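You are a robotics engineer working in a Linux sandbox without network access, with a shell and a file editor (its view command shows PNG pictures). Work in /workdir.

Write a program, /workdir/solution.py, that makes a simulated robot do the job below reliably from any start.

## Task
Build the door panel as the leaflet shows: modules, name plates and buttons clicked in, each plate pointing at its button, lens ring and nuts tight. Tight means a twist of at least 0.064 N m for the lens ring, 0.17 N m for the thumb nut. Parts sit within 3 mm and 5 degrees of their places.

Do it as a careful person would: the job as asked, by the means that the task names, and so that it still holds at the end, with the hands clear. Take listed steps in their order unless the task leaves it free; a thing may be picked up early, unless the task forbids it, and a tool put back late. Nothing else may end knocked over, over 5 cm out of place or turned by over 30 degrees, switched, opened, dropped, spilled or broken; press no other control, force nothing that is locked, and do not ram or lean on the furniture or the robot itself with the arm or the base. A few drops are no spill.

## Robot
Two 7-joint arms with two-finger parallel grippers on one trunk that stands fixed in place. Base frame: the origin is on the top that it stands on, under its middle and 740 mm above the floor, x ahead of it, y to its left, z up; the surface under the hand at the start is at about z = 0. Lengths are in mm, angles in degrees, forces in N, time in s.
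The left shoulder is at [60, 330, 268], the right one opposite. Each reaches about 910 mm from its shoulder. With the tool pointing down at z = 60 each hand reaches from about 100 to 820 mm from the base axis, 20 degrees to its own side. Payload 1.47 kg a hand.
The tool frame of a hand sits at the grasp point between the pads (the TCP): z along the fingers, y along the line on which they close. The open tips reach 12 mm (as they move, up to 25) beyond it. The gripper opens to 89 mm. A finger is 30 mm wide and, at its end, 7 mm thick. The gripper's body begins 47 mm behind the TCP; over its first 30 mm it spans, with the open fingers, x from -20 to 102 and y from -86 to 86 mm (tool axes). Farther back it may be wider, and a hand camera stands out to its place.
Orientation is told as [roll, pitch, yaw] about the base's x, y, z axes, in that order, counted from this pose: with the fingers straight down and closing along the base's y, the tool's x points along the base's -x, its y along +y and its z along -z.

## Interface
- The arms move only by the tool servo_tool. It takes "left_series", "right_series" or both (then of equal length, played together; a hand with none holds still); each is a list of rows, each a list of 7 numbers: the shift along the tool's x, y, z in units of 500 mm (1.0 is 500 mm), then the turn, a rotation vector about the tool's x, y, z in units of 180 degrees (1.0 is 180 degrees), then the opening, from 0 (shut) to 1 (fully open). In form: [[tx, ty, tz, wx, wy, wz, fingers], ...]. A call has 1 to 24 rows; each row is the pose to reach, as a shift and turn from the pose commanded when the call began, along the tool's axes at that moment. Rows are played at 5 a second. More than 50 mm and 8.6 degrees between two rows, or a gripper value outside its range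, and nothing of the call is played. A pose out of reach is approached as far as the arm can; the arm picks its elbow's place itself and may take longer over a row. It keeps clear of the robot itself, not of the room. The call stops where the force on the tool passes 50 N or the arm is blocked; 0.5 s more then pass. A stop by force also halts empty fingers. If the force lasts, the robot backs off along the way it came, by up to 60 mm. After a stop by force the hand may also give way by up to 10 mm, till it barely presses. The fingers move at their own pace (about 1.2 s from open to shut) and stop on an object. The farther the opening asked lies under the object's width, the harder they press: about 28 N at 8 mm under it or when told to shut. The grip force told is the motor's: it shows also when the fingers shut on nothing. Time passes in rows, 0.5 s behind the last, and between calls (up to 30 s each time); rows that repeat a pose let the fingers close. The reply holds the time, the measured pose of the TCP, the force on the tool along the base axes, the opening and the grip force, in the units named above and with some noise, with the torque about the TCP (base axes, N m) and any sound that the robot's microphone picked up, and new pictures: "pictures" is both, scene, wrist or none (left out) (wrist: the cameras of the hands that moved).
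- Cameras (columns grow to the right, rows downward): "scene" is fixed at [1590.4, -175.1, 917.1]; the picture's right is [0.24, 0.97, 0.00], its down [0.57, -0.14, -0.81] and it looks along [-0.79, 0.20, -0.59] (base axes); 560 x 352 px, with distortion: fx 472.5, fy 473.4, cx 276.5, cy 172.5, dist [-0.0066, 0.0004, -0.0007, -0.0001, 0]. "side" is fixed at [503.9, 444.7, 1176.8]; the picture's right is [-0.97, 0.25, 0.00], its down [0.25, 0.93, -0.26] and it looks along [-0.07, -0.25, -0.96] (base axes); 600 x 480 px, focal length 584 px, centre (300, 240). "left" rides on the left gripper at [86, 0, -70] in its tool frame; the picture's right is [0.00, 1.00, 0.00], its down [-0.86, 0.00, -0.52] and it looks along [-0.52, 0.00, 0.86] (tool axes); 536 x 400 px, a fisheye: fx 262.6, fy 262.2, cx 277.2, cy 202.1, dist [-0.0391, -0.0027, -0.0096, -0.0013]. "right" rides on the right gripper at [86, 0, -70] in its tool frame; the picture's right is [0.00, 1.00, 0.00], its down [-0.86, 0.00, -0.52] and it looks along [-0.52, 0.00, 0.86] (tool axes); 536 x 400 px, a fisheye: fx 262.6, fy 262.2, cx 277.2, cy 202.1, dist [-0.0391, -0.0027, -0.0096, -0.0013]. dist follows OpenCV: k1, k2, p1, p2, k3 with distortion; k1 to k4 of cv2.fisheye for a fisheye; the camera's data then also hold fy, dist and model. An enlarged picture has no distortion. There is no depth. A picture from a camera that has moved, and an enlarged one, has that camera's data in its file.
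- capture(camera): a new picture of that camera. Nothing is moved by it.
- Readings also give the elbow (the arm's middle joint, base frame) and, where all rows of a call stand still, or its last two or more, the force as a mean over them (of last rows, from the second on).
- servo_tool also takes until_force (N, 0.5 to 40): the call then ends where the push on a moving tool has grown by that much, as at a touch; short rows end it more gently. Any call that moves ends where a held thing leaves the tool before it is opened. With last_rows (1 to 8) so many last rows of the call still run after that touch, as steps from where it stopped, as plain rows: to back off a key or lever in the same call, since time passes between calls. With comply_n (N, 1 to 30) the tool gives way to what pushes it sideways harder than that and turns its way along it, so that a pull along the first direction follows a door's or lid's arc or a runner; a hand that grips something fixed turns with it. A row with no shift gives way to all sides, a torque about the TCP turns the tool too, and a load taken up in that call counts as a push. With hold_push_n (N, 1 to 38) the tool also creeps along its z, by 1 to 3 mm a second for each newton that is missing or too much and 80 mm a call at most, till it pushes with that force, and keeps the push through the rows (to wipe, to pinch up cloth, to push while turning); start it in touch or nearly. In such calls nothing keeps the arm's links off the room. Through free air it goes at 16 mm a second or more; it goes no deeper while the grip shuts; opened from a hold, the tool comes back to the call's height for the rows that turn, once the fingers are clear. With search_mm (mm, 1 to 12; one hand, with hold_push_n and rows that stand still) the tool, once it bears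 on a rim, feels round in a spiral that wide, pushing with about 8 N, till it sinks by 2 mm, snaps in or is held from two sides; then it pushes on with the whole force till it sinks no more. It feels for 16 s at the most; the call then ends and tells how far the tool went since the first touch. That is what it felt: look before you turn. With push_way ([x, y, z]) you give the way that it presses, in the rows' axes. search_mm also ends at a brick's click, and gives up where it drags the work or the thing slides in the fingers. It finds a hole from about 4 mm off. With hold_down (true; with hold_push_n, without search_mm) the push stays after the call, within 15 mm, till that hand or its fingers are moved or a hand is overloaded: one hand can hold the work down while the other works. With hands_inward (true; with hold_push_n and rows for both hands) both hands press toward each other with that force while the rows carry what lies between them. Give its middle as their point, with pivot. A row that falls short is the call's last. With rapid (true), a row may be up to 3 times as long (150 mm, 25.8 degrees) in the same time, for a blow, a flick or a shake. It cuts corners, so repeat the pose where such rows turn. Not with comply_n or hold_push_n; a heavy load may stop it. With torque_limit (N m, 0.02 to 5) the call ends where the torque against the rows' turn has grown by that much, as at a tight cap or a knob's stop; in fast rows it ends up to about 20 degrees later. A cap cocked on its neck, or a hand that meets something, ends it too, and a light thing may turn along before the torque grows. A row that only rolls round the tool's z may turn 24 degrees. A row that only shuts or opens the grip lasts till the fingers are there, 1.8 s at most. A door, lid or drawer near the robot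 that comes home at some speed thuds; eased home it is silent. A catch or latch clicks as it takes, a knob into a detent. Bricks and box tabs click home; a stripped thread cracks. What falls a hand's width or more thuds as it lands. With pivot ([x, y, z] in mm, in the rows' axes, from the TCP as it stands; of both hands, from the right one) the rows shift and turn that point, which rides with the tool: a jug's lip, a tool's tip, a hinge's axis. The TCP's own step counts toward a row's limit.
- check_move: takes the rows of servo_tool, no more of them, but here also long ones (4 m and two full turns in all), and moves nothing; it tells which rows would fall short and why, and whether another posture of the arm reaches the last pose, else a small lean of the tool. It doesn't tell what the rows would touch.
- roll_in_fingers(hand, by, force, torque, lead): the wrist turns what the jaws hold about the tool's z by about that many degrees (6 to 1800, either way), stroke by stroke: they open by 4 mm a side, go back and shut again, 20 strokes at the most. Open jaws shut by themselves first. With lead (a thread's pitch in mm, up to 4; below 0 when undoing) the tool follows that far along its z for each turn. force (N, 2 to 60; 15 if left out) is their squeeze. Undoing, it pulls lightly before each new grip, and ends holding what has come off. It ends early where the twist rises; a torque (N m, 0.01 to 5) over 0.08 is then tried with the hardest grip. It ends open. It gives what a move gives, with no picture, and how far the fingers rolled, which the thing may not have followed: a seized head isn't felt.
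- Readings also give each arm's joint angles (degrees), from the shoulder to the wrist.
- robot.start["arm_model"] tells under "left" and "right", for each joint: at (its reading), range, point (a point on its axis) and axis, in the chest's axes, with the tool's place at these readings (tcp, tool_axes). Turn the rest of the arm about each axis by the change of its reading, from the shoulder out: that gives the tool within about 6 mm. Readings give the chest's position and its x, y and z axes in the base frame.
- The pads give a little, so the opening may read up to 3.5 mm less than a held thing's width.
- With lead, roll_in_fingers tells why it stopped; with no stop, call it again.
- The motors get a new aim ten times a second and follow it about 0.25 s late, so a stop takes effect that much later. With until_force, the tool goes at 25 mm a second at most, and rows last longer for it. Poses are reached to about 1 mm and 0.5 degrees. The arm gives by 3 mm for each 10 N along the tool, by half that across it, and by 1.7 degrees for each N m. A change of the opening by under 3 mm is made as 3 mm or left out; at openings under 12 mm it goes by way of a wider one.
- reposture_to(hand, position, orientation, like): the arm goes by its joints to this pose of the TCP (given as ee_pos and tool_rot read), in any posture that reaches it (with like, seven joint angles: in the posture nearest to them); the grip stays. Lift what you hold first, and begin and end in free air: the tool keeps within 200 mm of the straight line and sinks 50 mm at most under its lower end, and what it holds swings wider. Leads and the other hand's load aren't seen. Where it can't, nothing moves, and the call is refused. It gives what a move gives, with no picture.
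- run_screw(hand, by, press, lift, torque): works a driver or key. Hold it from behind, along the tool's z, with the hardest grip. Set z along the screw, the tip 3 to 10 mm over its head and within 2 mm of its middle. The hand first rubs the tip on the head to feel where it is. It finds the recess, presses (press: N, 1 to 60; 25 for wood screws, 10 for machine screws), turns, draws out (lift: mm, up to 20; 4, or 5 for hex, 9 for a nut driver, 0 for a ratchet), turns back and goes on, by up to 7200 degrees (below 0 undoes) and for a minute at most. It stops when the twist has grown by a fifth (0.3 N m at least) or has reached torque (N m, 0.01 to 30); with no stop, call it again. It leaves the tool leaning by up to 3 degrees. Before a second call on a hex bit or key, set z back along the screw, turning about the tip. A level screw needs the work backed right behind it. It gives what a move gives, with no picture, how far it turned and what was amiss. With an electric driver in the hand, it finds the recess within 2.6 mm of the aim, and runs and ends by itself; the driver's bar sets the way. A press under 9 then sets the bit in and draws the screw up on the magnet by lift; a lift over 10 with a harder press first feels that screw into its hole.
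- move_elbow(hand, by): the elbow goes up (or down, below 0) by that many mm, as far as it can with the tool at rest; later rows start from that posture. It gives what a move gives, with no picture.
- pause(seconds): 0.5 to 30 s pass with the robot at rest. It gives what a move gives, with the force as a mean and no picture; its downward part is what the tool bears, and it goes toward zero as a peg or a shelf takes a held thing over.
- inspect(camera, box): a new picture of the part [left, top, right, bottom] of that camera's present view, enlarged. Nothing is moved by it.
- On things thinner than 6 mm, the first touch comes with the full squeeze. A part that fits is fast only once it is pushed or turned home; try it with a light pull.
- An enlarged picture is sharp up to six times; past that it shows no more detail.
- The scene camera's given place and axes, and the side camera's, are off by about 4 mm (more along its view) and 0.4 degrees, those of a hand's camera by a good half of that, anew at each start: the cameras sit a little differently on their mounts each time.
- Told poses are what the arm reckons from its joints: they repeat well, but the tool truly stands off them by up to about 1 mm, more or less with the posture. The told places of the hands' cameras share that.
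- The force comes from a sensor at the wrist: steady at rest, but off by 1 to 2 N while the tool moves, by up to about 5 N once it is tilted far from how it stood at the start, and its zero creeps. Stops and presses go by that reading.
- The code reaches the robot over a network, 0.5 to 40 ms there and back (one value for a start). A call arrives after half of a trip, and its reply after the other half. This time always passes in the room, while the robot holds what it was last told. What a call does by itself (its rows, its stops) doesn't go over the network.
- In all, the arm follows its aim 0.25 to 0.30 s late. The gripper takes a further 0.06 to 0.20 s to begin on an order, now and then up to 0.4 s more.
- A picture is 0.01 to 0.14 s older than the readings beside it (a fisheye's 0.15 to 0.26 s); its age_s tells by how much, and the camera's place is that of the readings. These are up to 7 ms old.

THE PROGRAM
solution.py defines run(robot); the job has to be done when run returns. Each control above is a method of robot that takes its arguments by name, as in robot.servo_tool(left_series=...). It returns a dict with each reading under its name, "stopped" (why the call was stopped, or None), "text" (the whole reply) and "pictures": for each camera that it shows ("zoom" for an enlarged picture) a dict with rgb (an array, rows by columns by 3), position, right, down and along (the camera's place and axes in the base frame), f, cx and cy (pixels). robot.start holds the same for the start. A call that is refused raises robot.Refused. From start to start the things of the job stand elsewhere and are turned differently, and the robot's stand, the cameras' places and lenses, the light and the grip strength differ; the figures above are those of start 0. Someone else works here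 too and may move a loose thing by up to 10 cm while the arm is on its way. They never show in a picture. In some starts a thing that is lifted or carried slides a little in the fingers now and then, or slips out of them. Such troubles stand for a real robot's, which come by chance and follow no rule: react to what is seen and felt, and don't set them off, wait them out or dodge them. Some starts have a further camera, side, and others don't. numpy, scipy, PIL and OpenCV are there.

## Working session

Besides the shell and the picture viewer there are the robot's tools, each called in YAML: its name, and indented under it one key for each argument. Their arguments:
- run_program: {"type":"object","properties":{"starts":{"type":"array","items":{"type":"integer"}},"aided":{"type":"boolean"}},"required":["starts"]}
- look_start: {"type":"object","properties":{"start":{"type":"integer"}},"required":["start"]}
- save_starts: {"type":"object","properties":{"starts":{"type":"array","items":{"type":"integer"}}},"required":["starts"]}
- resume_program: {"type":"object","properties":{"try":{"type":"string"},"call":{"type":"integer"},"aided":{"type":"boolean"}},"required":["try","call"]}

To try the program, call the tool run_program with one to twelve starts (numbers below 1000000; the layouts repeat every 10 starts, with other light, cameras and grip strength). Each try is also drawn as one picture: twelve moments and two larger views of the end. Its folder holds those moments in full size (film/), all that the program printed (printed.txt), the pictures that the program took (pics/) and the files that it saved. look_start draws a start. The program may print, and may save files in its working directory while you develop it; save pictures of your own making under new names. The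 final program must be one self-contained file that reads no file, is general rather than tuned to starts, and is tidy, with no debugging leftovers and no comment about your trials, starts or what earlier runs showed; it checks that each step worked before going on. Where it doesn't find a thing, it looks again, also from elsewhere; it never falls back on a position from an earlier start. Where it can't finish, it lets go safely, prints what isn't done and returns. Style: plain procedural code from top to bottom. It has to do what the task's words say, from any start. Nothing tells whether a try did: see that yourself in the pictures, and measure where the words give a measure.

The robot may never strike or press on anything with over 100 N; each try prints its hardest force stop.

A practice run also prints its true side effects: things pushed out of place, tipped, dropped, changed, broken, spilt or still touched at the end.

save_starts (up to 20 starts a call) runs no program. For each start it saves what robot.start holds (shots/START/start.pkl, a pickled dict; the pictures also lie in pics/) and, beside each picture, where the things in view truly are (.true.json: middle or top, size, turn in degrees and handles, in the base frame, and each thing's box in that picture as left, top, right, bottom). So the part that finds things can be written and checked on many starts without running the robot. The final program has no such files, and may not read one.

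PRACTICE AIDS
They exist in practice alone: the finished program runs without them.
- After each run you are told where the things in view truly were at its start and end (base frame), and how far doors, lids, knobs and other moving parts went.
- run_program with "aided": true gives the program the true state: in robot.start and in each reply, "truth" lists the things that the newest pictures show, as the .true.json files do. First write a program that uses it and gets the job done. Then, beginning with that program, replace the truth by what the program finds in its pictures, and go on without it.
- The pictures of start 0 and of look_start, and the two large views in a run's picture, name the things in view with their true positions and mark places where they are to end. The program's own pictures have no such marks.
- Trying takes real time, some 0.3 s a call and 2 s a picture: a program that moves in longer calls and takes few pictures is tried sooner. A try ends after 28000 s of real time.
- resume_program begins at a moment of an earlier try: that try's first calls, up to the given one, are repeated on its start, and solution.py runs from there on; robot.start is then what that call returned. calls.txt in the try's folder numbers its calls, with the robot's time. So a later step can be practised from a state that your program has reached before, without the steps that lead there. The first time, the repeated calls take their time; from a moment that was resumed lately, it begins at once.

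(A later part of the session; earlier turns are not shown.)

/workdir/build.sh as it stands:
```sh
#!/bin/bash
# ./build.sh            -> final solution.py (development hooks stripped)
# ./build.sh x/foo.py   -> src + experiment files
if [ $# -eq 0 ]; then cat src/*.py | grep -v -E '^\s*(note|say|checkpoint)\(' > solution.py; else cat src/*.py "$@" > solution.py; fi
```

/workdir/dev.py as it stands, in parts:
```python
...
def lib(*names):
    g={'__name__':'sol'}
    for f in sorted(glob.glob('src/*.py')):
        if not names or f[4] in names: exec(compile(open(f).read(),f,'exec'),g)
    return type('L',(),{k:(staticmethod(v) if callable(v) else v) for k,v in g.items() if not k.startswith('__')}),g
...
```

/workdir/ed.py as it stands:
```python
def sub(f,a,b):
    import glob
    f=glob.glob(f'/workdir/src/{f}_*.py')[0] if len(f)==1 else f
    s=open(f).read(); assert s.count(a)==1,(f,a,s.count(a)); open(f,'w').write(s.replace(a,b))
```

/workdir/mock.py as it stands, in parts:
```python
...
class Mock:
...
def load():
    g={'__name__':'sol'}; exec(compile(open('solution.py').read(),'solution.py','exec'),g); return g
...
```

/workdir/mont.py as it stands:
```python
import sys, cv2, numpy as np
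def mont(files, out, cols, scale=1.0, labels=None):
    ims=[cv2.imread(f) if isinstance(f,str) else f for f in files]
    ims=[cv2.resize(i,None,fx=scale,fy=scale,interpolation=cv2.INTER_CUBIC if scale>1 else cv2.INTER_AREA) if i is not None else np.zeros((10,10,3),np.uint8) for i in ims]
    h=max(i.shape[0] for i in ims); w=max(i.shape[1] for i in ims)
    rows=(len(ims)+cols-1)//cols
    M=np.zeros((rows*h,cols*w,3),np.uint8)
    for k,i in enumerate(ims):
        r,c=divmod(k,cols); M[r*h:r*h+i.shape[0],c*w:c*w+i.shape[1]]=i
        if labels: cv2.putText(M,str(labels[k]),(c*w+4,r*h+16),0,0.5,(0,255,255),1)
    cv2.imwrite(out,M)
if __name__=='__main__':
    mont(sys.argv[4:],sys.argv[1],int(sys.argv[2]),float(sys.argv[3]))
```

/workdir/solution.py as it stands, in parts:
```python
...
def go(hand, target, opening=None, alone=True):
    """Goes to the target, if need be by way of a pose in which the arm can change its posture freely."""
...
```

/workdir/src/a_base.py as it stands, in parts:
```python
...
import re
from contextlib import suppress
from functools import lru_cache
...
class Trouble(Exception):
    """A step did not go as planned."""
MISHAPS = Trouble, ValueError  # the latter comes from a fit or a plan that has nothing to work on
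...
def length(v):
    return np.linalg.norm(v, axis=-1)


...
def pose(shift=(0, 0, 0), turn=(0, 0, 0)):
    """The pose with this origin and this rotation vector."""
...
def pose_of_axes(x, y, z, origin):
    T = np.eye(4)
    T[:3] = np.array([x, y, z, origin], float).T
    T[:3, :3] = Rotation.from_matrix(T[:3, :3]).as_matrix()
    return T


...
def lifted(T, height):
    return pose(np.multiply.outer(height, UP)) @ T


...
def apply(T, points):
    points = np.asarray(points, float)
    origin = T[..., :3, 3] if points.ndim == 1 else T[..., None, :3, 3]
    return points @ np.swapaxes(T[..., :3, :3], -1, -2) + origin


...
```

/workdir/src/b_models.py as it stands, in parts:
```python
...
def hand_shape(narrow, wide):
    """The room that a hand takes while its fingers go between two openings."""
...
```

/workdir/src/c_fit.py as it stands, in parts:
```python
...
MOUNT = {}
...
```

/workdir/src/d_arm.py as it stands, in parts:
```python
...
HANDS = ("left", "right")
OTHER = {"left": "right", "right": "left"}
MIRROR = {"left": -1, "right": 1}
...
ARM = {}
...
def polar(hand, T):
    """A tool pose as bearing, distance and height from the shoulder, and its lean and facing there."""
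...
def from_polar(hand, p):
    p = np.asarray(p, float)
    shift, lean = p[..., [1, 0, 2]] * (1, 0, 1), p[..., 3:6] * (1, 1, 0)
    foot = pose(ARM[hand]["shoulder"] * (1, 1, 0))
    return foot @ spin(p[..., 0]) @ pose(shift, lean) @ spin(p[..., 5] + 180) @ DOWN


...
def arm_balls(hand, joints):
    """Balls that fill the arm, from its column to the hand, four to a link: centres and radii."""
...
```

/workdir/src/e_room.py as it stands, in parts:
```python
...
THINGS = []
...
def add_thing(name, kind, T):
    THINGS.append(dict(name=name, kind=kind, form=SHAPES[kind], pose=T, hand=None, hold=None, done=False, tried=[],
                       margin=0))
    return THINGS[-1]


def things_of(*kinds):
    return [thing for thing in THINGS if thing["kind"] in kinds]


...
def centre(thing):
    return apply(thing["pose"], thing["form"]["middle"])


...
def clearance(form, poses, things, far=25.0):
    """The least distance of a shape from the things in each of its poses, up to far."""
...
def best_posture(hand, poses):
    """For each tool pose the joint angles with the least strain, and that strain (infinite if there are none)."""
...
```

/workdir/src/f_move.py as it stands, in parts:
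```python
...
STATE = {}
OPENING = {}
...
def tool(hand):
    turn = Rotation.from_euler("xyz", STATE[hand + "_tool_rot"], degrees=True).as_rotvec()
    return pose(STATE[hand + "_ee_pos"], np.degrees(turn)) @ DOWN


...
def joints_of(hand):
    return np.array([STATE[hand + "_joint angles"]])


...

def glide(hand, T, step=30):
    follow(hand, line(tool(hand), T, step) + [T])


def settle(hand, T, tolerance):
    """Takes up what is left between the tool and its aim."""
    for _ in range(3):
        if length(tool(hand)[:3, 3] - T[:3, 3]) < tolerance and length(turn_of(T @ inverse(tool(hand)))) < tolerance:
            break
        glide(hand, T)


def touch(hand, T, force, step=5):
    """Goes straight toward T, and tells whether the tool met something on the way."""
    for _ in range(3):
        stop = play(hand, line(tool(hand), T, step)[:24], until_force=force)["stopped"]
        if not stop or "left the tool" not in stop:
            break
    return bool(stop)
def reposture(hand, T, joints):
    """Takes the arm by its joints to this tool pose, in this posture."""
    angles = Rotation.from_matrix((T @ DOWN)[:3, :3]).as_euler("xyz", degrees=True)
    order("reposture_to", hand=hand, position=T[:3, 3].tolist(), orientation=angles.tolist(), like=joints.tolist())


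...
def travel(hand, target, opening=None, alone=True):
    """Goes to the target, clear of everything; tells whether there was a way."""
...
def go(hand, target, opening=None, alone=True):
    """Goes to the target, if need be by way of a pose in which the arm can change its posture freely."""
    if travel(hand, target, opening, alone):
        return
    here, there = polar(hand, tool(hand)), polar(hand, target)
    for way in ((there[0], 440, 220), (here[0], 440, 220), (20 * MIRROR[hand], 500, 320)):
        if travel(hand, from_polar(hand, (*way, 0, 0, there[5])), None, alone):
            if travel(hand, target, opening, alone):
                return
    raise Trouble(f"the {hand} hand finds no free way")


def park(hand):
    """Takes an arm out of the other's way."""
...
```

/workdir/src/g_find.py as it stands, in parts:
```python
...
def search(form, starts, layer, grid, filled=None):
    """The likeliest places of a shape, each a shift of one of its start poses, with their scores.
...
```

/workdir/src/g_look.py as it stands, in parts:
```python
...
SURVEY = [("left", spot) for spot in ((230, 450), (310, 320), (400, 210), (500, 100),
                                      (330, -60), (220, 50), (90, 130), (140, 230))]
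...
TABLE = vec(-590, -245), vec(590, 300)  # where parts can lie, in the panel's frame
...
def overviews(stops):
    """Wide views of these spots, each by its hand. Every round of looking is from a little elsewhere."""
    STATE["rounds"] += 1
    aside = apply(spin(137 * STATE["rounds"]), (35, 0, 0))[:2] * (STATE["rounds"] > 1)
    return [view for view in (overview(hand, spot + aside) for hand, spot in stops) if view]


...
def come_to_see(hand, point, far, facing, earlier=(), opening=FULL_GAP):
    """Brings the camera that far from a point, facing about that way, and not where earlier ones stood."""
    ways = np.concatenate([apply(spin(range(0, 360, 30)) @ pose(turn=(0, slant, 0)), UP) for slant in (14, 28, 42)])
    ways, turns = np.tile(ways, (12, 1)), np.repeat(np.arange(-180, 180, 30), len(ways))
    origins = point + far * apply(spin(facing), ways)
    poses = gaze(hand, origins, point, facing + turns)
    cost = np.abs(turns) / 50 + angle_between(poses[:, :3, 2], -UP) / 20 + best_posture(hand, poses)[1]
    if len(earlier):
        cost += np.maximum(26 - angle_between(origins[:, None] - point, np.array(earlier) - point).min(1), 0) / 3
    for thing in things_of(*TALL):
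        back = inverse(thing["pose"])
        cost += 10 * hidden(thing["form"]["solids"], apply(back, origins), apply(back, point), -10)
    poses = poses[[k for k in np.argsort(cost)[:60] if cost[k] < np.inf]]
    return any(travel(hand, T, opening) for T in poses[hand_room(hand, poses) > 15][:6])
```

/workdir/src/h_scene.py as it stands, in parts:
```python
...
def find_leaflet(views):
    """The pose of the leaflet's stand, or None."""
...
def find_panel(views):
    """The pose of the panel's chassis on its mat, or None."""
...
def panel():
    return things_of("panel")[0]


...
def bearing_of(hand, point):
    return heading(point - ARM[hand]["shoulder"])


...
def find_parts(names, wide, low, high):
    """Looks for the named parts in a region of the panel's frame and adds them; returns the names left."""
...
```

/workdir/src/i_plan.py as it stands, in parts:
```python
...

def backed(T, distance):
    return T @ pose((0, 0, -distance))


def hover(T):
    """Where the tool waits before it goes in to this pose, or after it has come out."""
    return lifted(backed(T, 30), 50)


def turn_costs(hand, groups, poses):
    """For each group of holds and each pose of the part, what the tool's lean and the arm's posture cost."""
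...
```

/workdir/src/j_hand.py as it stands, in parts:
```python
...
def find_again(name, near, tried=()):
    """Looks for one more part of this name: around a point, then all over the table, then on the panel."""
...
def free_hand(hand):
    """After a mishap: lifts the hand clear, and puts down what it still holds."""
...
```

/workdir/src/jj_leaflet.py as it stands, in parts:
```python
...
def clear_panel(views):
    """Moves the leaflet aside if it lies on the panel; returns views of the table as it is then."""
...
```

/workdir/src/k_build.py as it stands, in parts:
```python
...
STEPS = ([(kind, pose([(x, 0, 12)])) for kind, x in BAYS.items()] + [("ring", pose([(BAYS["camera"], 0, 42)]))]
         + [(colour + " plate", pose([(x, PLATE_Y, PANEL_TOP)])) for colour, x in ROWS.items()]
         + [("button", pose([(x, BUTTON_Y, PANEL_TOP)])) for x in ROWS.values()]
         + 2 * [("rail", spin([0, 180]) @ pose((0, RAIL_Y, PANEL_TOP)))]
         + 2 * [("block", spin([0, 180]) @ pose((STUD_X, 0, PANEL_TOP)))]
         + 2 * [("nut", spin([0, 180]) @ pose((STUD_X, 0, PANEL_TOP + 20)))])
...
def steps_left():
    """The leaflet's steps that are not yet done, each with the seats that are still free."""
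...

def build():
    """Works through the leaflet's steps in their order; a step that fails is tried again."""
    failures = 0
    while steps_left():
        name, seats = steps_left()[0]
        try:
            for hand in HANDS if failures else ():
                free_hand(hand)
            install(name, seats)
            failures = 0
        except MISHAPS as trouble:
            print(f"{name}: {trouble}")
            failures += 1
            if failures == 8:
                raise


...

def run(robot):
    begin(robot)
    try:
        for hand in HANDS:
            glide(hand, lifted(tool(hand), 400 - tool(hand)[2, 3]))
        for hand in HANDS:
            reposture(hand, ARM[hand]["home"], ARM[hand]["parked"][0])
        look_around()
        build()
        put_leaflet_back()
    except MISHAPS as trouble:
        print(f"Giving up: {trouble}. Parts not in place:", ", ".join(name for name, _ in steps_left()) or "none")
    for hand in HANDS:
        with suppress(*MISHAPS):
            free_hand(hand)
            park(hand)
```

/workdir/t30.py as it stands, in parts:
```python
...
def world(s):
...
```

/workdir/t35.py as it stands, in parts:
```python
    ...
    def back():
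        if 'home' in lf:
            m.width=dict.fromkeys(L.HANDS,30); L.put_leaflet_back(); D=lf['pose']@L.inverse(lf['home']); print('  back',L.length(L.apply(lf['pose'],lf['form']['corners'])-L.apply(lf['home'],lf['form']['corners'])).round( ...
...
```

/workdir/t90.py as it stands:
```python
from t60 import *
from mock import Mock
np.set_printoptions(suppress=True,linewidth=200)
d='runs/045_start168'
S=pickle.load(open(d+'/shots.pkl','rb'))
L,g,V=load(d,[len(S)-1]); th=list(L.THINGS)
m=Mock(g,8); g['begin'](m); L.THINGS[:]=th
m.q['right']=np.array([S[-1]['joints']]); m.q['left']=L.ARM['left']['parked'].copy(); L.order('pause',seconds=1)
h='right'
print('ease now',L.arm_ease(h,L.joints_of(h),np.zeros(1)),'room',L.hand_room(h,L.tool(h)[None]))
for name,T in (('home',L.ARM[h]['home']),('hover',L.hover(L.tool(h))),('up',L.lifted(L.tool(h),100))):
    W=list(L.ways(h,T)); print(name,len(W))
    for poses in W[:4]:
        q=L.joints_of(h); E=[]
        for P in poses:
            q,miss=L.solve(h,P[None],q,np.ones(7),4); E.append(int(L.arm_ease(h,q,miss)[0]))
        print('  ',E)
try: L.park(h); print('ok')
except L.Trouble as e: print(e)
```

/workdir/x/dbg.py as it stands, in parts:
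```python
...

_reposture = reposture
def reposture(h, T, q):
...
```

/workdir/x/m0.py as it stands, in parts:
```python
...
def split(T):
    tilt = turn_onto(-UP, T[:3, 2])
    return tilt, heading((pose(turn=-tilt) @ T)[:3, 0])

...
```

```bash
cd /workdir; python3 - <<'E'
from ed import sub
sub('f','''    """Goes to the target, if need be by way of a pose in which the arm can change its posture freely."""
    if travel(hand, target, opening, alone):
        return
    here, there = polar(hand, tool(hand)), polar(hand, target)
    for way in ((there[0], 440, 220), (here[0], 440, 220), (20 * MIRROR[hand], 500, 320)):
        if travel(hand, from_polar(hand, (*way, 0, 0, there[5])), None, alone):
            if travel(hand, target, opening, alone):
                return
    raise Trouble(f"the {hand} hand finds no free way")
''','''    """Goes to the target. If need be, the hand goes by where the arm can change its posture, or backs out first."""
    for cornered in range(3):
        if cornered and not travel(hand, hover(tool(hand)), None, alone):
            break
        if travel(hand, target, opening, alone):
            return
        here, there = polar(hand, tool(hand)), polar(hand, target)
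        for way in ((there[0], 440, 220), (here[0], 440, 220), (20 * MIRROR[hand], 500, 320)):
            if travel(hand, from_polar(hand, (*way, 0, 0, there[5])), None, alone):
                if travel(hand, target, opening, alone):
                    return
        if length(polar(hand, tool(hand))[:3] - here[:3]) > 5:
            break
    raise Trouble(f"the {hand} hand finds no free way")
''')
sub('i','''def backed(T, distance):
    return T @ pose((0, 0, -distance))


def hover(T):
    """Where the tool waits before it goes in to this pose, or after it has come out."""
    return lifted(backed(T, 30), 50)


''','')
sub('f','''def glide(hand, T, step=30):''','''def backed(T, distance):
    return T @ pose((0, 0, -distance))


def hover(T):
    """Where the tool waits before it goes in to this pose, or after it has come out."""
    return lifted(backed(T, 30), 50)


def glide(hand, T, step=30):''')
s=open('src/k_build.py').read()
a=s.index('def build():'); b=s.index('def run(robot):')
s=s[:a]+'''def persist(tries, step, *arguments):
    """Does a step. After a mishap the hands are freed and it is tried again, so many times in all."""
    for attempt in range(tries):
        try:
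            for hand in HANDS if attempt else ():
                free_hand(hand)
            return step(*arguments)
        except MISHAPS as trouble:
            if attempt == tries - 1:
                raise
            print(f"Trying again: {trouble}")


def find_station(views):
    """Adds a round of wide views, and finds the leaflet and the panel in them."""
    views += overviews(SURVEY)
    T = None if things_of("leaflet") else find_leaflet(views)
    if T is not None:
        add_thing("leaflet", "leaflet", T)
    T = find_panel(views)
    if T is None:
        raise Trouble("the panel is not in sight")
    add_thing("panel", "panel", T)
    add_thing("mat", "mat", T)


def find_all_parts(views):
    missing = Counter(name for name, _ in STEPS) - Counter(thing["name"] for thing in THINGS)
    for name in find_parts(missing.elements(), views, *TABLE):
        find_again(name, centre(panel()))


def look_around():
    """Finds the leaflet, the panel and the parts."""
    views = []
    persist(3, find_station, views)
    views = clear_panel(views)
    T = pose_of_axes(*sum(persist(3, calibrate, hand, views) for hand in ("right", "left"))[:3].T / 2)
    for thing in things_of("panel", "mat"):
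        thing["pose"] = T
    persist(3, find_all_parts, views)


'''+s[b:]
s=s.replace('''        build()
''','''        while steps_left():
            persist(8, install, *steps_left()[0])
''')
open('src/k_build.py','w').write(s)
sub('a','from contextlib import suppress','from collections import Counter\nfrom contextlib import suppress')
E
cat x/full.py; cat lg.py lg2.sh; cat t35.py | cut -c1-220; grep -n "build()" x/*.py t*.py | cut -c1-120 | head; ./build.sh x/dbg.py x/full.py; python3 t90.py | tail -1
```

```text
_run = run
def run(robot):
    try: _run(robot)
    finally:
        dump(); print(" " * 3000); print("end", STATE["time"], "real", round(time.time() - T0), "done", sum(t["done"] for t in THINGS))
#!/usr/bin/env python3
# ./lg.py RUN_DIR [t0 [t1]] : compact log; with times, all notes in that span
import sys,re
L=[l.rstrip() for l in open(sys.argv[1]+'/printed.txt') if l.strip()]; a=[float(x) for x in sys.argv[2:]]+[1e9]; t=0; ref=0; out=[]
for l in L:
    m=re.match(r'\s+(\d+) (\D+?) (-?[\d.]+) d\[(.*?)\]',l) or re.search(r' t=(\d+)',l)
    if m: t=float(m[1])
    if len(a)>1 and not a[0]<=t<=a[1]: continue
    if l.startswith('   refused'):
        ref+=1
        if ref==1: out.append(l[:125])
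        continue
    if ref>1: out.append(f'   (+{ref-1} refused)')
    ref=0
    if len(a)==1 and m and m.lastindex==4:
        d=[float(x) for x in m[4].split()]; k=m[2]; v=float(m[3]); lat=(d[0]**2+d[1]**2)**.5
        if k=='confirm' and v>.4 and lat<2.5 or k=='grip' and abs(v)<2.5 or k=='in hand' and v>.33 and lat<1.3 and abs(d[2])<1.5 or k=='panel' and v>.15 or k=='seated' and v>.3 and lat<1 or k=='touch' or k=='press' and 'limit' not in l or k=='roll' and 'TIGHT' not in l: continue
        if k=='search': out[-1]+=' +S' if 'it sank' in l else ' +S?'+l[l.find('d['):][:16]; continue
        if k=='roll': out[-1]+=' R'+re.search(r'rolled: (\S+)',l)[1]; continue
        if k=='press': out[-1]+=' LIM'+re.search(r'limit at (\d+)',l)[1]; continue
    out.append(re.sub(r' real=\d+| tip\[.*?\]','',re.sub(r'(?<=\S) +',' ',l))[:170])
print('\n'.join(out[:150]))
#!/bin/bash
# ./lg2.sh RUN [N]: troubles and finds only
grep -v "refused\|^ *$" $1/printed.txt | awk '/ t=[0-9]+ real/{f=1} f' | grep -v " press \| panel [0-9.]* d\[ *-\?[012]\.\| grip \| in hand 0\.[2-9]\| touch \| seated 0\.[3-9]\| roll \| search \| confirm 0\.[3-9]\| c[0-5]\.[0-9] w\|reposture" | sed -E 's/ +/ /g; s/ real=[0-9]+//; s/ tip\[[^]]*\]//' | cut -c1-125 | uniq | head -${2:-40}
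# whole job on the kinematic mock, vision stubbed
from t30 import *
from mock import Mock
for s in map(int,sys.argv[1:]):
    L,g=world(s); m=Mock(g,s%10); L.STATE['robot']=m; t0=time.time(); print('==',s)
    lf=L.things_of('leaflet')[0]
    if s%10 in(5,8): lf['home']=lf['pose']; lf['pose']=pickle.load(open(f'aside{s%10}.pkl','rb'))
    g['see_leaflet']=lambda *a:0
    g['note']=lambda *a:0
    def say(p):
        m.width[p['hand']]=p['width']
        if VERB: print(p['thing']['name'],p['hand'],round(p['cost'],1),round(m.t),m.calls,round(time.time()-t0))
    g['say']=say
    for f in('confirm','measure','check_seat'): g[f]=lambda *a:0
    g['seat_view']=lambda *a:0; g['panel_seen']=lambda *a:L.panel()['pose']
    def drag_free(t):
        h,A,B=L.plan_drag(t); print('   drag',t['name'],h); L.go(h,L.hover(A),0); L.glide(h,A); L.glide(h,B); L.glide(h,L.hover(B)); t['pose']=L.pose((B-A)[:3,3])@t['pose']
    g["drag_free"]=drag_free
    def find_lost():
        for t in L.THINGS: t["lost"]=False
    g["find_lost"]=find_lost
    gr=g['grip']
    def grip(h,t,hold,w,*a): m.width[h]=w; gr(h,t,hold,w,*a)
    g['grip']=grip
    lg=g['let_go']
    def let_go(h): m.width[h]=0; lg(h)
    g['let_go']=let_go
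    rp=g['reposture']
    def reposture(h,T,q):
        if VERB: print('    reposture',h,L.joints_of(h)[0].round(),q.round())
        rp(h,T,q)
    g['reposture']=reposture
    for h in L.HANDS:
        rp(h,L.ARM[h]['home'],L.ARM[h]['parked'][0])
    def back():
        if 'home' in lf:
            m.width=dict.fromkeys(L.HANDS,30); L.put_leaflet_back(); D=lf['pose']@L.inverse(lf['home']); print('  back',L.length(L.apply(lf['pose'],lf['form']['corners'])-L.apply(lf['home'],lf['form']['corners'])).round(
    try: L.build(); back(); [L.park(h) for h in L.HANDS]
    except L.Trouble as e: print('FAILED',e)
    print('  sim',round(m.t),'calls',m.calls,'cpu',round(time.time()-t0))
x/roof.py:8:def build():
t35.py:38:    try: L.build(); back(); [L.park(h) for h in L.HANDS]
ok
```

```bash
cd /workdir; python3 - <<'E'
from ed import sub
s=open('src/f_move.py').read()
a=s.index('    for cornered in range(3):'); b=s.index('    raise Trouble(f"the {hand} hand finds no free way")')
s=s[:a]+'''    for _ in range(3):
        if travel(hand, target, opening, alone):
            return
        here, there, cornered = polar(hand, tool(hand)), polar(hand, target), True
        for way in ((there[0], 440, 220), (here[0], 440, 220), (20 * MIRROR[hand], 500, 320)):
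            if travel(hand, from_polar(hand, (*way, 0, 0, there[5])), None, alone):
                cornered = False
                if travel(hand, target, opening, alone):
                    return
        if not cornered or not travel(hand, hover(tool(hand)), None, alone):
            break
'''+s[b:]
open('src/f_move.py','w').write(s)
s=open('t35.py').read().replace("    try: L.build(); back();","    def build():\n        while L.steps_left(): L.persist(8,L.install,*L.steps_left()[0])\n    try: build(); back();")
open('t35.py','w').write(s)
E
sed -i 's/^        if k==.press.: out/        if k=="press": out/' lg.py; ./build.sh x/dbg.py x/full.py; python3 t90.py | tail -1; cat t30.py | cut -c1-200 | head -30
cat > t91.py <<'E'
# look anywhere, then park: how often is there no way?
from t30 import *
from mock import Mock
rng=np.random.default_rng(int(sys.argv[1]))
for s in map(int,sys.argv[2:]):
    L,g=world(s); m=Mock(g,s%10); L.STATE['robot']=m; t0=time.time()
    lf=L.things_of('leaflet')[0]
    if s%10 in(5,8): lf['pose']=pickle.load(open(f'aside{s%10}.pkl','rb'))
    n=bad=0
    for k in range(45):
        for h in L.HANDS: L.OPENING[h]=88.8; g['_reposture'](h,L.ARM[h]['home'],L.ARM[h]['parked'][0]) if '_reposture' in g else L.reposture(h,L.ARM[h]['home'],L.ARM[h]['parked'][0])
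        p=L.apply(L.panel()['pose'],(rng.uniform(-590,590),rng.uniform(-245,300) if k%2 else rng.uniform(100,300),8)); h=L.HANDS[rng.integers(2)]; earlier=[]
        try:
            for j in range(2):
                if L.come_to_see(h,p,200,L.bearing_of(h,p),earlier): earlier.append((L.tool(h)@L.MOUNT[h])[:3,3])
            n+=bool(earlier); L.park(h)
        except L.Trouble as e: bad+=1; print(s,e,p.round(),L.polar(h,L.tool(h)).round(),L.joints_of(h).round())
    print('layout',s,n,'looks',bad,'stuck',round(time.time()-t0))
E
(timeout 550 python3 t91.py 1 8 0 3 > v/o1.txt 2>&1 &); timeout 550 python3 t91.py 2 5 8 9 | cut -c1-200; sleep 5; cat v/o1.txt | cut -c1-200
```

```text
ok
# offline planning through the whole job, from truth-like poses
from dev import *
import sys,time,os
VERB=os.environ.get('V')
np.set_printoptions(suppress=True,linewidth=200)
def world(s):
    L,g=lib(); S=pickle.load(open(f'shots/{s%10}/start.pkl','rb'))
    class R: pass
    R.start=S; g['begin'](R); lf,P=pickle.load(open('scene0.pkl','rb'))[30+s%10]
    L.add_thing('leaflet','leaflet',lf); L.add_thing('panel','panel',P); L.add_thing('mat','mat',P)
    known={31:'019',32:'020',34:'020',36:'020',37:'020',39:'020'}.get(30+s%10)
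    th=pickle.load(open(f'runs/{known}_start{30+s%10}/things.pkl','rb'))[0] if known else []
    for x in layout(s):
        name=KIND[x['name'].split()[0]]; kind=name.split()[-1]; form=L.SHAPES[kind]; c=np.array(x['centre'])
        T=L.pose(c)@L.spin(x['yaw'])@L.pose(-form['middle'])
        if x['tilt']>2:
            seen=[T for n,k,T in th if n==name and L.length(L.apply(T,form['middle'])-c)<4]
            if seen: T=seen[0]
            elif x['tilt']<45: T=L.propped(form,T)
            elif kind=='rail': T=L.pose(c)@L.spin(x['yaw'])@L.pose(turn=(-90,0,0))@L.pose(-form['middle'])
            elif kind=='plate': T=L.pose(c)@L.spin(x['yaw']-90)@L.pose(turn=(0,90,0))@L.pose(-form['middle'])
        T=L.lifted(T,-min(L.clearance(form,T[None],[t])[0] for t in L.things_of('table','mat')))
        L.add_thing(name,kind,T)
    return L,g
if __name__=='__main__':
  for s in map(int,sys.argv[1:]):
    L,g=world(s); P=L.panel()['pose']; pose,spin=L.pose,L.spin
    if s%10 in(5,8): L.THINGS[:]=[t for t in L.THINGS if t['kind']!='leaflet']
    steps=[(k,[pose((x,0,12))],3) for k,x in L.BAYS.items()]+[('ring',[pose((-101,0,42))],1)]+[(c+' plate',[pose((x,L.PLATE_Y,30))],1) for c,x in L.ROWS.items()]
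    two=lambda T:[T,spin(180)@T]
layout 5 37 looks 0 stuck 64
8 the left hand finds no free way [-58. 282.  16.] [-158.  440.  220.    0.    0.    0.] [[ 61. -55.  74. 120.  52.  85. -40.]]
8 the right hand finds no free way [-171.  174.   16.] [115. 563. 305.  -0.  15.   0.] [[ 91.  43.  49.  51. -28. 111.  14.]]
layout 8 39 looks 2 stuck 77
9 the left hand finds no free way [-65. 142.  16.] [-134.  440.  220.    0.    0.    0.] [[ 87.  -7.  45. 124.   6.  61.  -5.]]
layout 9 42 looks 1 stuck 51
```

```bash
cd /workdir; ./lg.py runs/045_start160 | grep -B3 -A4 "button:" | cut -c1-170; echo; ./lg.py runs/045_start162 | grep -B2 -A3 "nut:" | cut -c1-190; echo; ./lg.py runs/045_start165 930 1000 | cut -c1-150;  ./lg.py runs/045_start163 1040 1066 | cut -c1-150
```

```text
   702 green plate 0.43 d[114.4 58.5 0. ] r[-0. 0. 22.6]
green plate t=702 right c4.1 w30 A[ 81 395 33 0 0 -59] B[ 55 509 72 0 0 80] +S
button t=775 right c1.8 w16 A[ 80 599 41 0 0 -11] B[ 47 474 72 0 0 -2]
button: the fingers met something on the way to the button
button t=788 right c2.5 w16 A[ 80 598 41 0 0 -40] B[ 47 474 72 0 0 -2]
   refused: right 4 (row 1: the arm would meet the other arm; short by 0.0 mm and 7.0 degrees; no clear p [ 50.  36.  37.  92
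   (+29 refused)
button: the right hand finds no free way
button t=806 right c0.5 w16 A[ 70 548 41 0 0 -45] B[ 47 474 72 0 0 -2]
button t=844 right c2.5 w16 A[ 64 539 43 -14 5 70] B[ 51 477 74 -3 15 12] +S
button t=906 right c3.4 w16 A[ 80 598 44 14 -6 -112] B[ 55 479 75 -2 15 8] +S
rail t=954 left c0.4 w3 A[-31 505 50 0 0 -14] B[-47 491 80 0 0 2]

block t=988 left c1.2 w32 A[-23 450 47 0 0 -28] B[-43 635 81 0 0 88]
nut t=1025 right c1.3 w23 A[ 78 669 38 0 0 0] B[ 59 506 92 0 0 -104]
nut: the fingers met something on the way to the nut
nut t=1050 right c1.9 w23 A[ 78 669 38 0 0 -25] B[ 59 506 92 0 0 -104] R309.0 R1.0
nut t=1250 left c1.1 w23 A[ -3 334 34 -9 7 -1] B[-43 635 95 0 0 -92]
!! STOP 1316.7 roll_in_fingers {'hand': 'left', 'by': 1800, 'force': 15, 'torque': 0.27, 'lead': 1.0} fingers rolled: 270.0 | strokes: 3 | stopped: the grip shut on nothi
nut: the nut does not get tight
nut t=1333 right c0.1 w23 A[ 26 519 94 0 0 -95] B[ 26 519 94 0 0 109] R84.0 R1.0
   1505 seated 0.29 d[ 0. -0. -0.3] r[ 0. -0. 0.]
end 1510.8 real 2974 done 16

   932 panel 0.52 d[-0.4 1.5 -0.2] r[-0. -0. -0.1]
   932 seated 0.51 d[ 0.1 0. -0.2] r[ 0. -0.2 -0. ]
block t=932 left c2.4 w32 A[ 39 204 35 10 11 -43] B[-40 348 77 -15 1 85]
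   941 confirm 0.66 d[-0.2 1.3 -0. ] r[0. 0. 0.3]
   946 grip -0.50 d[ 0.1 0.1 -0.1] r[-0. 0. -0.1]
   953 in hand 0.19 d[ 0.2 0.1 -0.3] r[ 0.1 -0.7 -0.1]
   953 panel 0.41 d[-1.1 -1.2 0.1] r[-0. -0. -0.]
   961 touch 0.00 d[-0.1 0.4 0.6] r[ 0.1 -0. 0.3] F[1.0, -1.0, 0.1]
   965 panel 0.46 d[-1.1 -0.9 0. ] r[-0. -0. 0.]
   965 seated 0.33 d[-0.2 0. 0.4] r[ 0.2 -0.5 -0.1]
block t=965 left c1.3 w32 A[ -8 383 42 -5 5 52] B[-43 635 81 0 0 -92]
   968 confirm 0.38 d[-3. 0.4 0.2] r[-0. -0. 0.3]
   972 grip -0.50 d[-0.4 0.6 -0.1] r[-0.2 -0.1 0. ]
   983 in hand 0.15 d[ 1.3 -0. -0.7] r[-0. -2.8 0.1]
   983 panel 0.46 d[ 0. 0. -0.1] r[0. 0. 0.]
   992 touch 0.00 d[ 0.1 0.7 10.7] r[ 0.4 -0.1 0.1] row 20 : TOUCH F[1.3, -0.9, 0.2]
   994 search 0.00 d[ 0.6 0.7 -0.1] r[ 0.3 0.4 -0. ] since the first touch: [0.4, -0.1, -10.5] | row 2 : it sank and bears again, or is held from two 
   997 panel 0.48 d[-0.3 0.2 0. ] r[ 0. -0. 0.]
   997 seated 0.15 d[ 0.1 -0.1 -0.4] r[-0. 0.1 -0.7]
nut t=997 left c1.8 w23 A[ 20 264 30 0 0 -64] B[-41 347 92 0 0 -4]
   1041 grip -0.50 d[-0.5 -0.2 -0.1] r[ 0.1 -0.3 -0.3]
   1052 in hand 0.42 d[ 0.5 -0.1 0.1] r[-0. 0. -0.1]
   1052 panel 0.45 d[ 0.5 -0.6 0.1] r[0. 0. 0.]
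   1061 touch 0.00 d[0.2 0.2 1.2] r[-0. 0. -0.1] F[0.4, -1.4, 1.1]
   1064 panel 0.37 d[ 0.5 -0.4 0. ] r[0. 0. 0.]
   1064 seated 0.17 d[-0.1 0.1 0.5] r[ 0.4 -0.1 -0.4]
nut t=1064 right c0.1 w23 A[ 75 605 38 0 0 -99] B[ 60 457 92 0 0 39]
```

```bash
cd /workdir; cat v/o1.txt | cut -c1-200; cat > t92.py <<'E'
# hand-to-column room at the planned grasp poses, with the outcome
from dev import *
import re,glob,sys
L,g=lib()
class R: pass
R.start=pickle.load(open('shots/0/start.pkl','rb')); g['begin'](R); rows=[]
for d in sorted(glob.glob('runs/04[0-9]_start*')):
    try: T=[l for l in open(d+'/printed.txt') if l.strip()]
    except: continue
    for i,l in enumerate(T):
        m=re.search(r'^(.*) t=(\d+) real=\d+ (\w+) c\S+ w(\d+).*A\[(.*?)\]',l)
        if not m: continue
        h=m[3]; A=L.from_polar(h,np.array(m[5].split(),float)); w=int(m[4])
        col=[t for t in L.THINGS if t['name']==L.OTHER[h]+' arm']
        c=L.clearance(L.hand_shape(w,w+10),np.array([A,L.hover(A)]),col,80)
        j,_=L.best_posture(h,A[None]); balls,r=L.arm_balls(h,j); ob,_=L.arm_balls(L.OTHER[h],L.ARM[L.OTHER[h]]['parked'])
        ap=(L.length(ob[0][:,None]-balls[0][None,24:])-r[:,None]-r[24:]).min()
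        nxt=' '.join(T[i+1:i+4]); bad='met something' in nxt and ' grip ' not in nxt.split('met something')[0] or 'refused' in T[i+1]
        if c.min()<45 or bad: rows.append((round(c[0]),round(c[1]),round(ap),bad,d[5:],m[1],h,m[5]))
for r in sorted(rows): print(*r)
E
python3 t92.py | cut -c1-150 | head -70
```

```text
layout 8 37 looks 0 stuck 68
0 the left hand finds no free way [-86. 270.  16.] [-158.  440.  220.    0.    0.    0.] [[134.  -6.  23. 124.   2.  61.  -2.]]
0 the left hand finds no free way [-25. 124.  16.] [-128.  278.  366.   14.   28.   11.] [[115. -14.  18. 108.  -7. 114.  13.]]
layout 0 42 looks 2 stuck 54
3 the left hand finds no free way [-75. 275.  16.] [-158.  440.  220.    0.    0.    0.] [[ 47. -87.  62. 117.  73. 114. -52.]]
layout 3 36 looks 1 stuck 76
15 15 15 True 045_start160 button right  80 599  41   0   0 -11
15 15 16 True 045_start160 button right  80 598  41   0   0 -40
18 18 20 False 040_start131 white plate right   89  538   38    0    0 -123
18 18 20 False 043_start151 white plate right   89  538   38    0    0 -124
18 18 20 False 045_start161 white plate right   89  538   38    0    0 -124
18 27 10 False 043_start151 button right   82  607   44   12   -8 -124
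18 28 10 False 040_start131 button right   82  607   44   12   -9 -125
18 29 10 False 045_start161 button right   82  607   44   13   -7 -119
19 19 16 False 040_start130 button right  80 598  41   0   0 -92
24 23 19 False 040_start139 white plate right  85 528  41   3   8 -98
24 24 18 True 043_start152 nut right  78 669  38   0   0  20
24 24 18 True 045_start162 nut right  78 669  38   0   0   0
26 26 25 False 043_start159 white plate right  85 530  38   7   8 -93
26 26 26 False 045_start169 white plate right  85 529  38   7   8 -93
28 39 25 False 040_start138 button right   80  620   44   13   -8 -122
29 29 18 True 043_start152 nut right  78 669  38   0   0 -17
31 47 31 False 040_start134 nut right   79  652   32   13   -8 -121
32 32 18 False 040_start132 nut right  78 669  38   0   0 -25
32 32 18 False 045_start162 nut right  78 669  38   0   0 -25
32 32 18 False 045_start166 nut right  78 660  30   0   0 -86
32 36 41 False 045_start161 white plate right   97  539   34   24  -18 -128
32 45 31 False 043_start150 button right  80 599  44  15   2 -83
32 47 31 False 045_start164 nut right   79  652   32   13   -7 -118
33 33 39 False 043_start155 white plate right   83  541   43    0    0 -141
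34 34 18 False 043_start152 nut right  78 669  38   0   0 -52
34 34 29 True 040_start130 nut right  77 663  38   0   0  10
34 34 40 False 040_start135 white plate right   83  540   43    0    0 -141
34 34 40 False 045_start165 white plate right   83  540   43    0    0 -141
37 37 32 False 040_start138 nut right  77 679  38   0   0   2
38 38 20 False 043_start157 button right  77 651  41   0   0  23
39 39 31 False 043_start157 button right  77 636  42   0   0   2
39 39 31 False 045_start167 button right  77 637  42   0   0  -5
39 49 26 False 043_start153 nut right   79  700   35   16  -11 -123
39 49 32 False 045_start162 button right   80  598   44   12   -8 -124
39 50 33 False 045_start160 button right   80  598   44   14   -6 -112
40 51 25 False 045_start163 nut right   79  701   36   16  -10 -120
40 51 33 False 040_start132 button right   80  598   44   13   -7 -120
40 51 33 False 043_start152 button right   80  599   44   13   -8 -120
40 52 28 False 040_start133 nut right   79  700   36   17  -10 -121
40 52 33 False 043_start154 nut right  79 655  32  15  -1 -93
41 41 29 False 040_start130 nut right  77 664  38   0   0 -26
42 42 29 False 045_start160 nut right  77 664  38   0   0 -96
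42 42 30 False 040_start137 button right   77  638   42    0    0 -101
43 41 24 False 045_start160 nut right  76 703  40  -4 -14 -17
44 44 29 False 043_start150 nut right  77 664  38   0   0 -85
44 59 43 False 040_start136 nut right   78  659   32   14   -6 -113
44 59 43 False 043_start156 nut right   78  659   32   14   -6 -112
45 57 52 False 043_start153 white plate right   94  518   34   23  -19 -129
```

```bash
cd /workdir; python3 - <<'E'
s=open('t92.py').read()
s=s.replace("if c.min()<45 or bad: rows.append((round(c[0]),round(c[1]),round(ap),","cam=(L.length(ob[0]-balls[0,39])-r-50).min(); tip=L.length((L.apply(A,(110,0,-95))-L.ARM[L.OTHER[h]]['shoulder'])[:2])\n        if cam<60 or bad: rows.append((round(cam),round(tip),round(ap),")
open('t92.py','w').write(s)
E
python3 t92.py | cut -c1-150 | head -32
```

```text
27 147 15 True 045_start160 button right  80 599  41   0   0 -11
31 121 31 False 045_start169 button right  76 567  42   0   0 108
31 129 31 False 040_start134 button right  79 541  41   0   0 101
36 142 24 False 043_start157 nut right  77 693  38   0   0  47
38 134 38 False 043_start153 button right  79 530  41   0   0  98
39 152 20 False 043_start157 button right  77 651  41   0   0  23
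42 161 18 True 043_start152 nut right  78 669  38   0   0  20
43 111 43 False 045_start165 button right  72 577  42   0   0  58
44 144 44 False 045_start163 button right  79 530  41   0   0 103
51 161 29 False 045_start165 nut right  76 677  38   0   0  34
52 128 52 False 040_start132 button right  72 578  42   0   0 107
57 177 31 False 043_start157 button right  77 636  42   0   0   2
58 166 58 False 040_start133 button right  79 530  41   0   0 -21
58 172 48 False 045_start164 nut right  76 612  38   0   0   4
58 188 16 True 045_start160 button right  80 598  41   0   0 -40
61 182 29 True 040_start130 nut right  77 663  38   0   0  10
64 191 18 True 045_start162 nut right  78 669  38   0   0   0
80 213 18 True 043_start152 nut right  78 669  38   0   0 -17
```

```bash
cd /workdir; python3 - <<'E'
from ed import sub
sub('f','''        for way in ((there[0], 440, 220), (here[0], 440, 220), (20 * MIRROR[hand], 500, 320)):
            if travel(hand, from_polar(hand, (*way, 0, 0, there[5])), None, alone):
''','''        for bearing, *place in ((there[0], 440, 220), (here[0], 440, 220), (20 * MIRROR[hand], 500, 320)):
            if travel(hand, from_polar(hand, (np.clip(bearing, -80, 80), *place, 0, 0, there[5])), None, alone):
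''')
sub('src/g_look.py','''    if len(earlier):
''','''    cost[np.abs(polar(hand, poses)[:, 0]) > 100] = np.inf  # from behind the mast there may be no way back
    if len(earlier):
''')
s=open('t91.py').read().replace("range(45)","range(70)").replace("p=L.apply(L.panel()['pose'],(rng.uniform(-590,590),rng.uniform(-245,300) if k%2 else rng.uniform(100,300),8));","p=L.apply(L.panel()['pose'],(rng.uniform(-590,590) if k%3==0 else rng.uniform(150,590),rng.uniform(-245,300) if k%3==0 else rng.uniform(60,300),8));")
open('t91.py','w').write(s)
E
./build.sh x/dbg.py x/full.py; python3 t90.py | tail -1; (timeout 560 python3 t91.py 1 8 0 3 6 > v/o1.txt 2>&1 &); timeout 560 python3 t91.py 2 5 8 9 4 | cut -c1-200; sleep 5; cat v/o1.txt | cut -c1-200
```

```text
ok
layout 5 62 looks 0 stuck 78
layout 8 57 looks 0 stuck 69
layout 9 61 looks 0 stuck 75
layout 4 66 looks 0 stuck 81
```

```bash
cd /workdir; cat v/o1.txt | cut -c1-200; grep -n "behind the mast\|cornered\|def persist\|def lift_out" src/*.py; pgrep -af t91 | head
```

```text
layout 8 60 looks 0 stuck 98
layout 0 59 looks 0 stuck 71
layout 3 56 looks 0 stuck 72
layout 6 59 looks 0 stuck 77
src/f_move.py:214:        here, there, cornered = polar(hand, tool(hand)), polar(hand, target), True
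src/f_move.py:217:                cornered = False
src/f_move.py:220:        if not cornered or not travel(hand, hover(tool(hand)), None, alone):
src/g_look.py:57:    cost[np.abs(polar(hand, poses)[:, 0]) > 100] = np.inf  # from behind the mast there may be no way back
src/j_hand.py:96:def lift_out(hand):
src/k_build.py:211:def persist(tries, step, *arguments):
```

```bash
cd /workdir; (python3 t35.py 8 0 > v/o1.txt 2>&1 &); python3 t35.py 5 3 2>&1 | cut -c1-160; sleep 15; cut -c1-160 v/o1.txt; cp solution.py old/sol_046dev.py; ./build.sh; cp solution.py old/sol_046.py; wc -l solution.py; awk 'length>120' solution.py | wc -l; grep -n "note(\|say(\|checkpoint(\|pickle\|open(" solution.py; python3 -m pyflakes solution.py 2>&1 | head; python3 -c "import solution"; sed -n '/^def persist/,$p' solution.py
```

```text
== 5
  back [32. 27. 44. 38. 32. 27. 44. 38. 33. 28. 33. 39. 32. 27. 33. 38.] [ -5. -23.  18.] [-0.  0.  7.] [13. -3.  0.]
  sim 743 calls 260 cpu 35
== 3
  sim 820 calls 311 cpu 51
2220 solution.py
0
python3.13: No module named pyflakes
def persist(tries, step, *arguments):
    """Does a step. After a mishap the hands are freed and it is tried again, so many times in all."""
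    for attempt in range(tries):
        try:
            for hand in HANDS if attempt else ():
                free_hand(hand)
            return step(*arguments)
        except MISHAPS as trouble:
            if attempt == tries - 1:
                raise
            print(f"Trying again: {trouble}")


def find_station(views):
    """Adds a round of wide views, and finds the leaflet and the panel in them."""
    views += overviews(SURVEY)
    T = None if things_of("leaflet") else find_leaflet(views)
    if T is not None:
        add_thing("leaflet", "leaflet", T)
    T = find_panel(views)
    if T is None:
        raise Trouble("the panel is not in sight")
    add_thing("panel", "panel", T)
    add_thing("mat", "mat", T)


def find_all_parts(views):
    missing = Counter(name for name, _ in STEPS) - Counter(thing["name"] for thing in THINGS)
    for name in find_parts(missing.elements(), views, *TABLE):
        find_again(name, centre(panel()))


def look_around():
    """Finds the leaflet, the panel and the parts."""
    views = []
    persist(3, find_station, views)
    views = clear_panel(views)
    T = pose_of_axes(*sum(persist(3, calibrate, hand, views) for hand in ("right", "left"))[:3].T / 2)
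    for thing in things_of("panel", "mat"):
        thing["pose"] = T
    persist(3, find_all_parts, views)


def run(robot):
    begin(robot)
    try:
        for hand in HANDS:
            glide(hand, lifted(tool(hand), 400 - tool(hand)[2, 3]))
        for hand in HANDS:
            reposture(hand, ARM[hand]["home"], ARM[hand]["parked"][0])
        look_around()
        while steps_left():
            persist(8, install, *steps_left()[0])
        put_leaflet_back()
    except MISHAPS as trouble:
        print(f"Giving up: {trouble}. Parts not in place:", ", ".join(name for name, _ in steps_left()) or "none")
    for hand in HANDS:
        with suppress(*MISHAPS):
            free_hand(hand)
            park(hand)
```

```bash
cd /workdir; sleep 20; cut -c1-160 v/o1.txt; pgrep -af t35 | head -3; cmp solution.py old/sol_046.py && echo clean-build
```

```text
== 8
  back [21. 28. 15. 14. 21. 28. 14. 14. 22. 29. 34. 27. 21. 28. 34. 27.] [-11.  -4.  22.] [-0.  0. 18.] [ 2. -6. -0.]
  sim 833 calls 320 cpu 59
== 0
   drag green plate right
  sim 739 calls 262 cpu 42
clean-build
```

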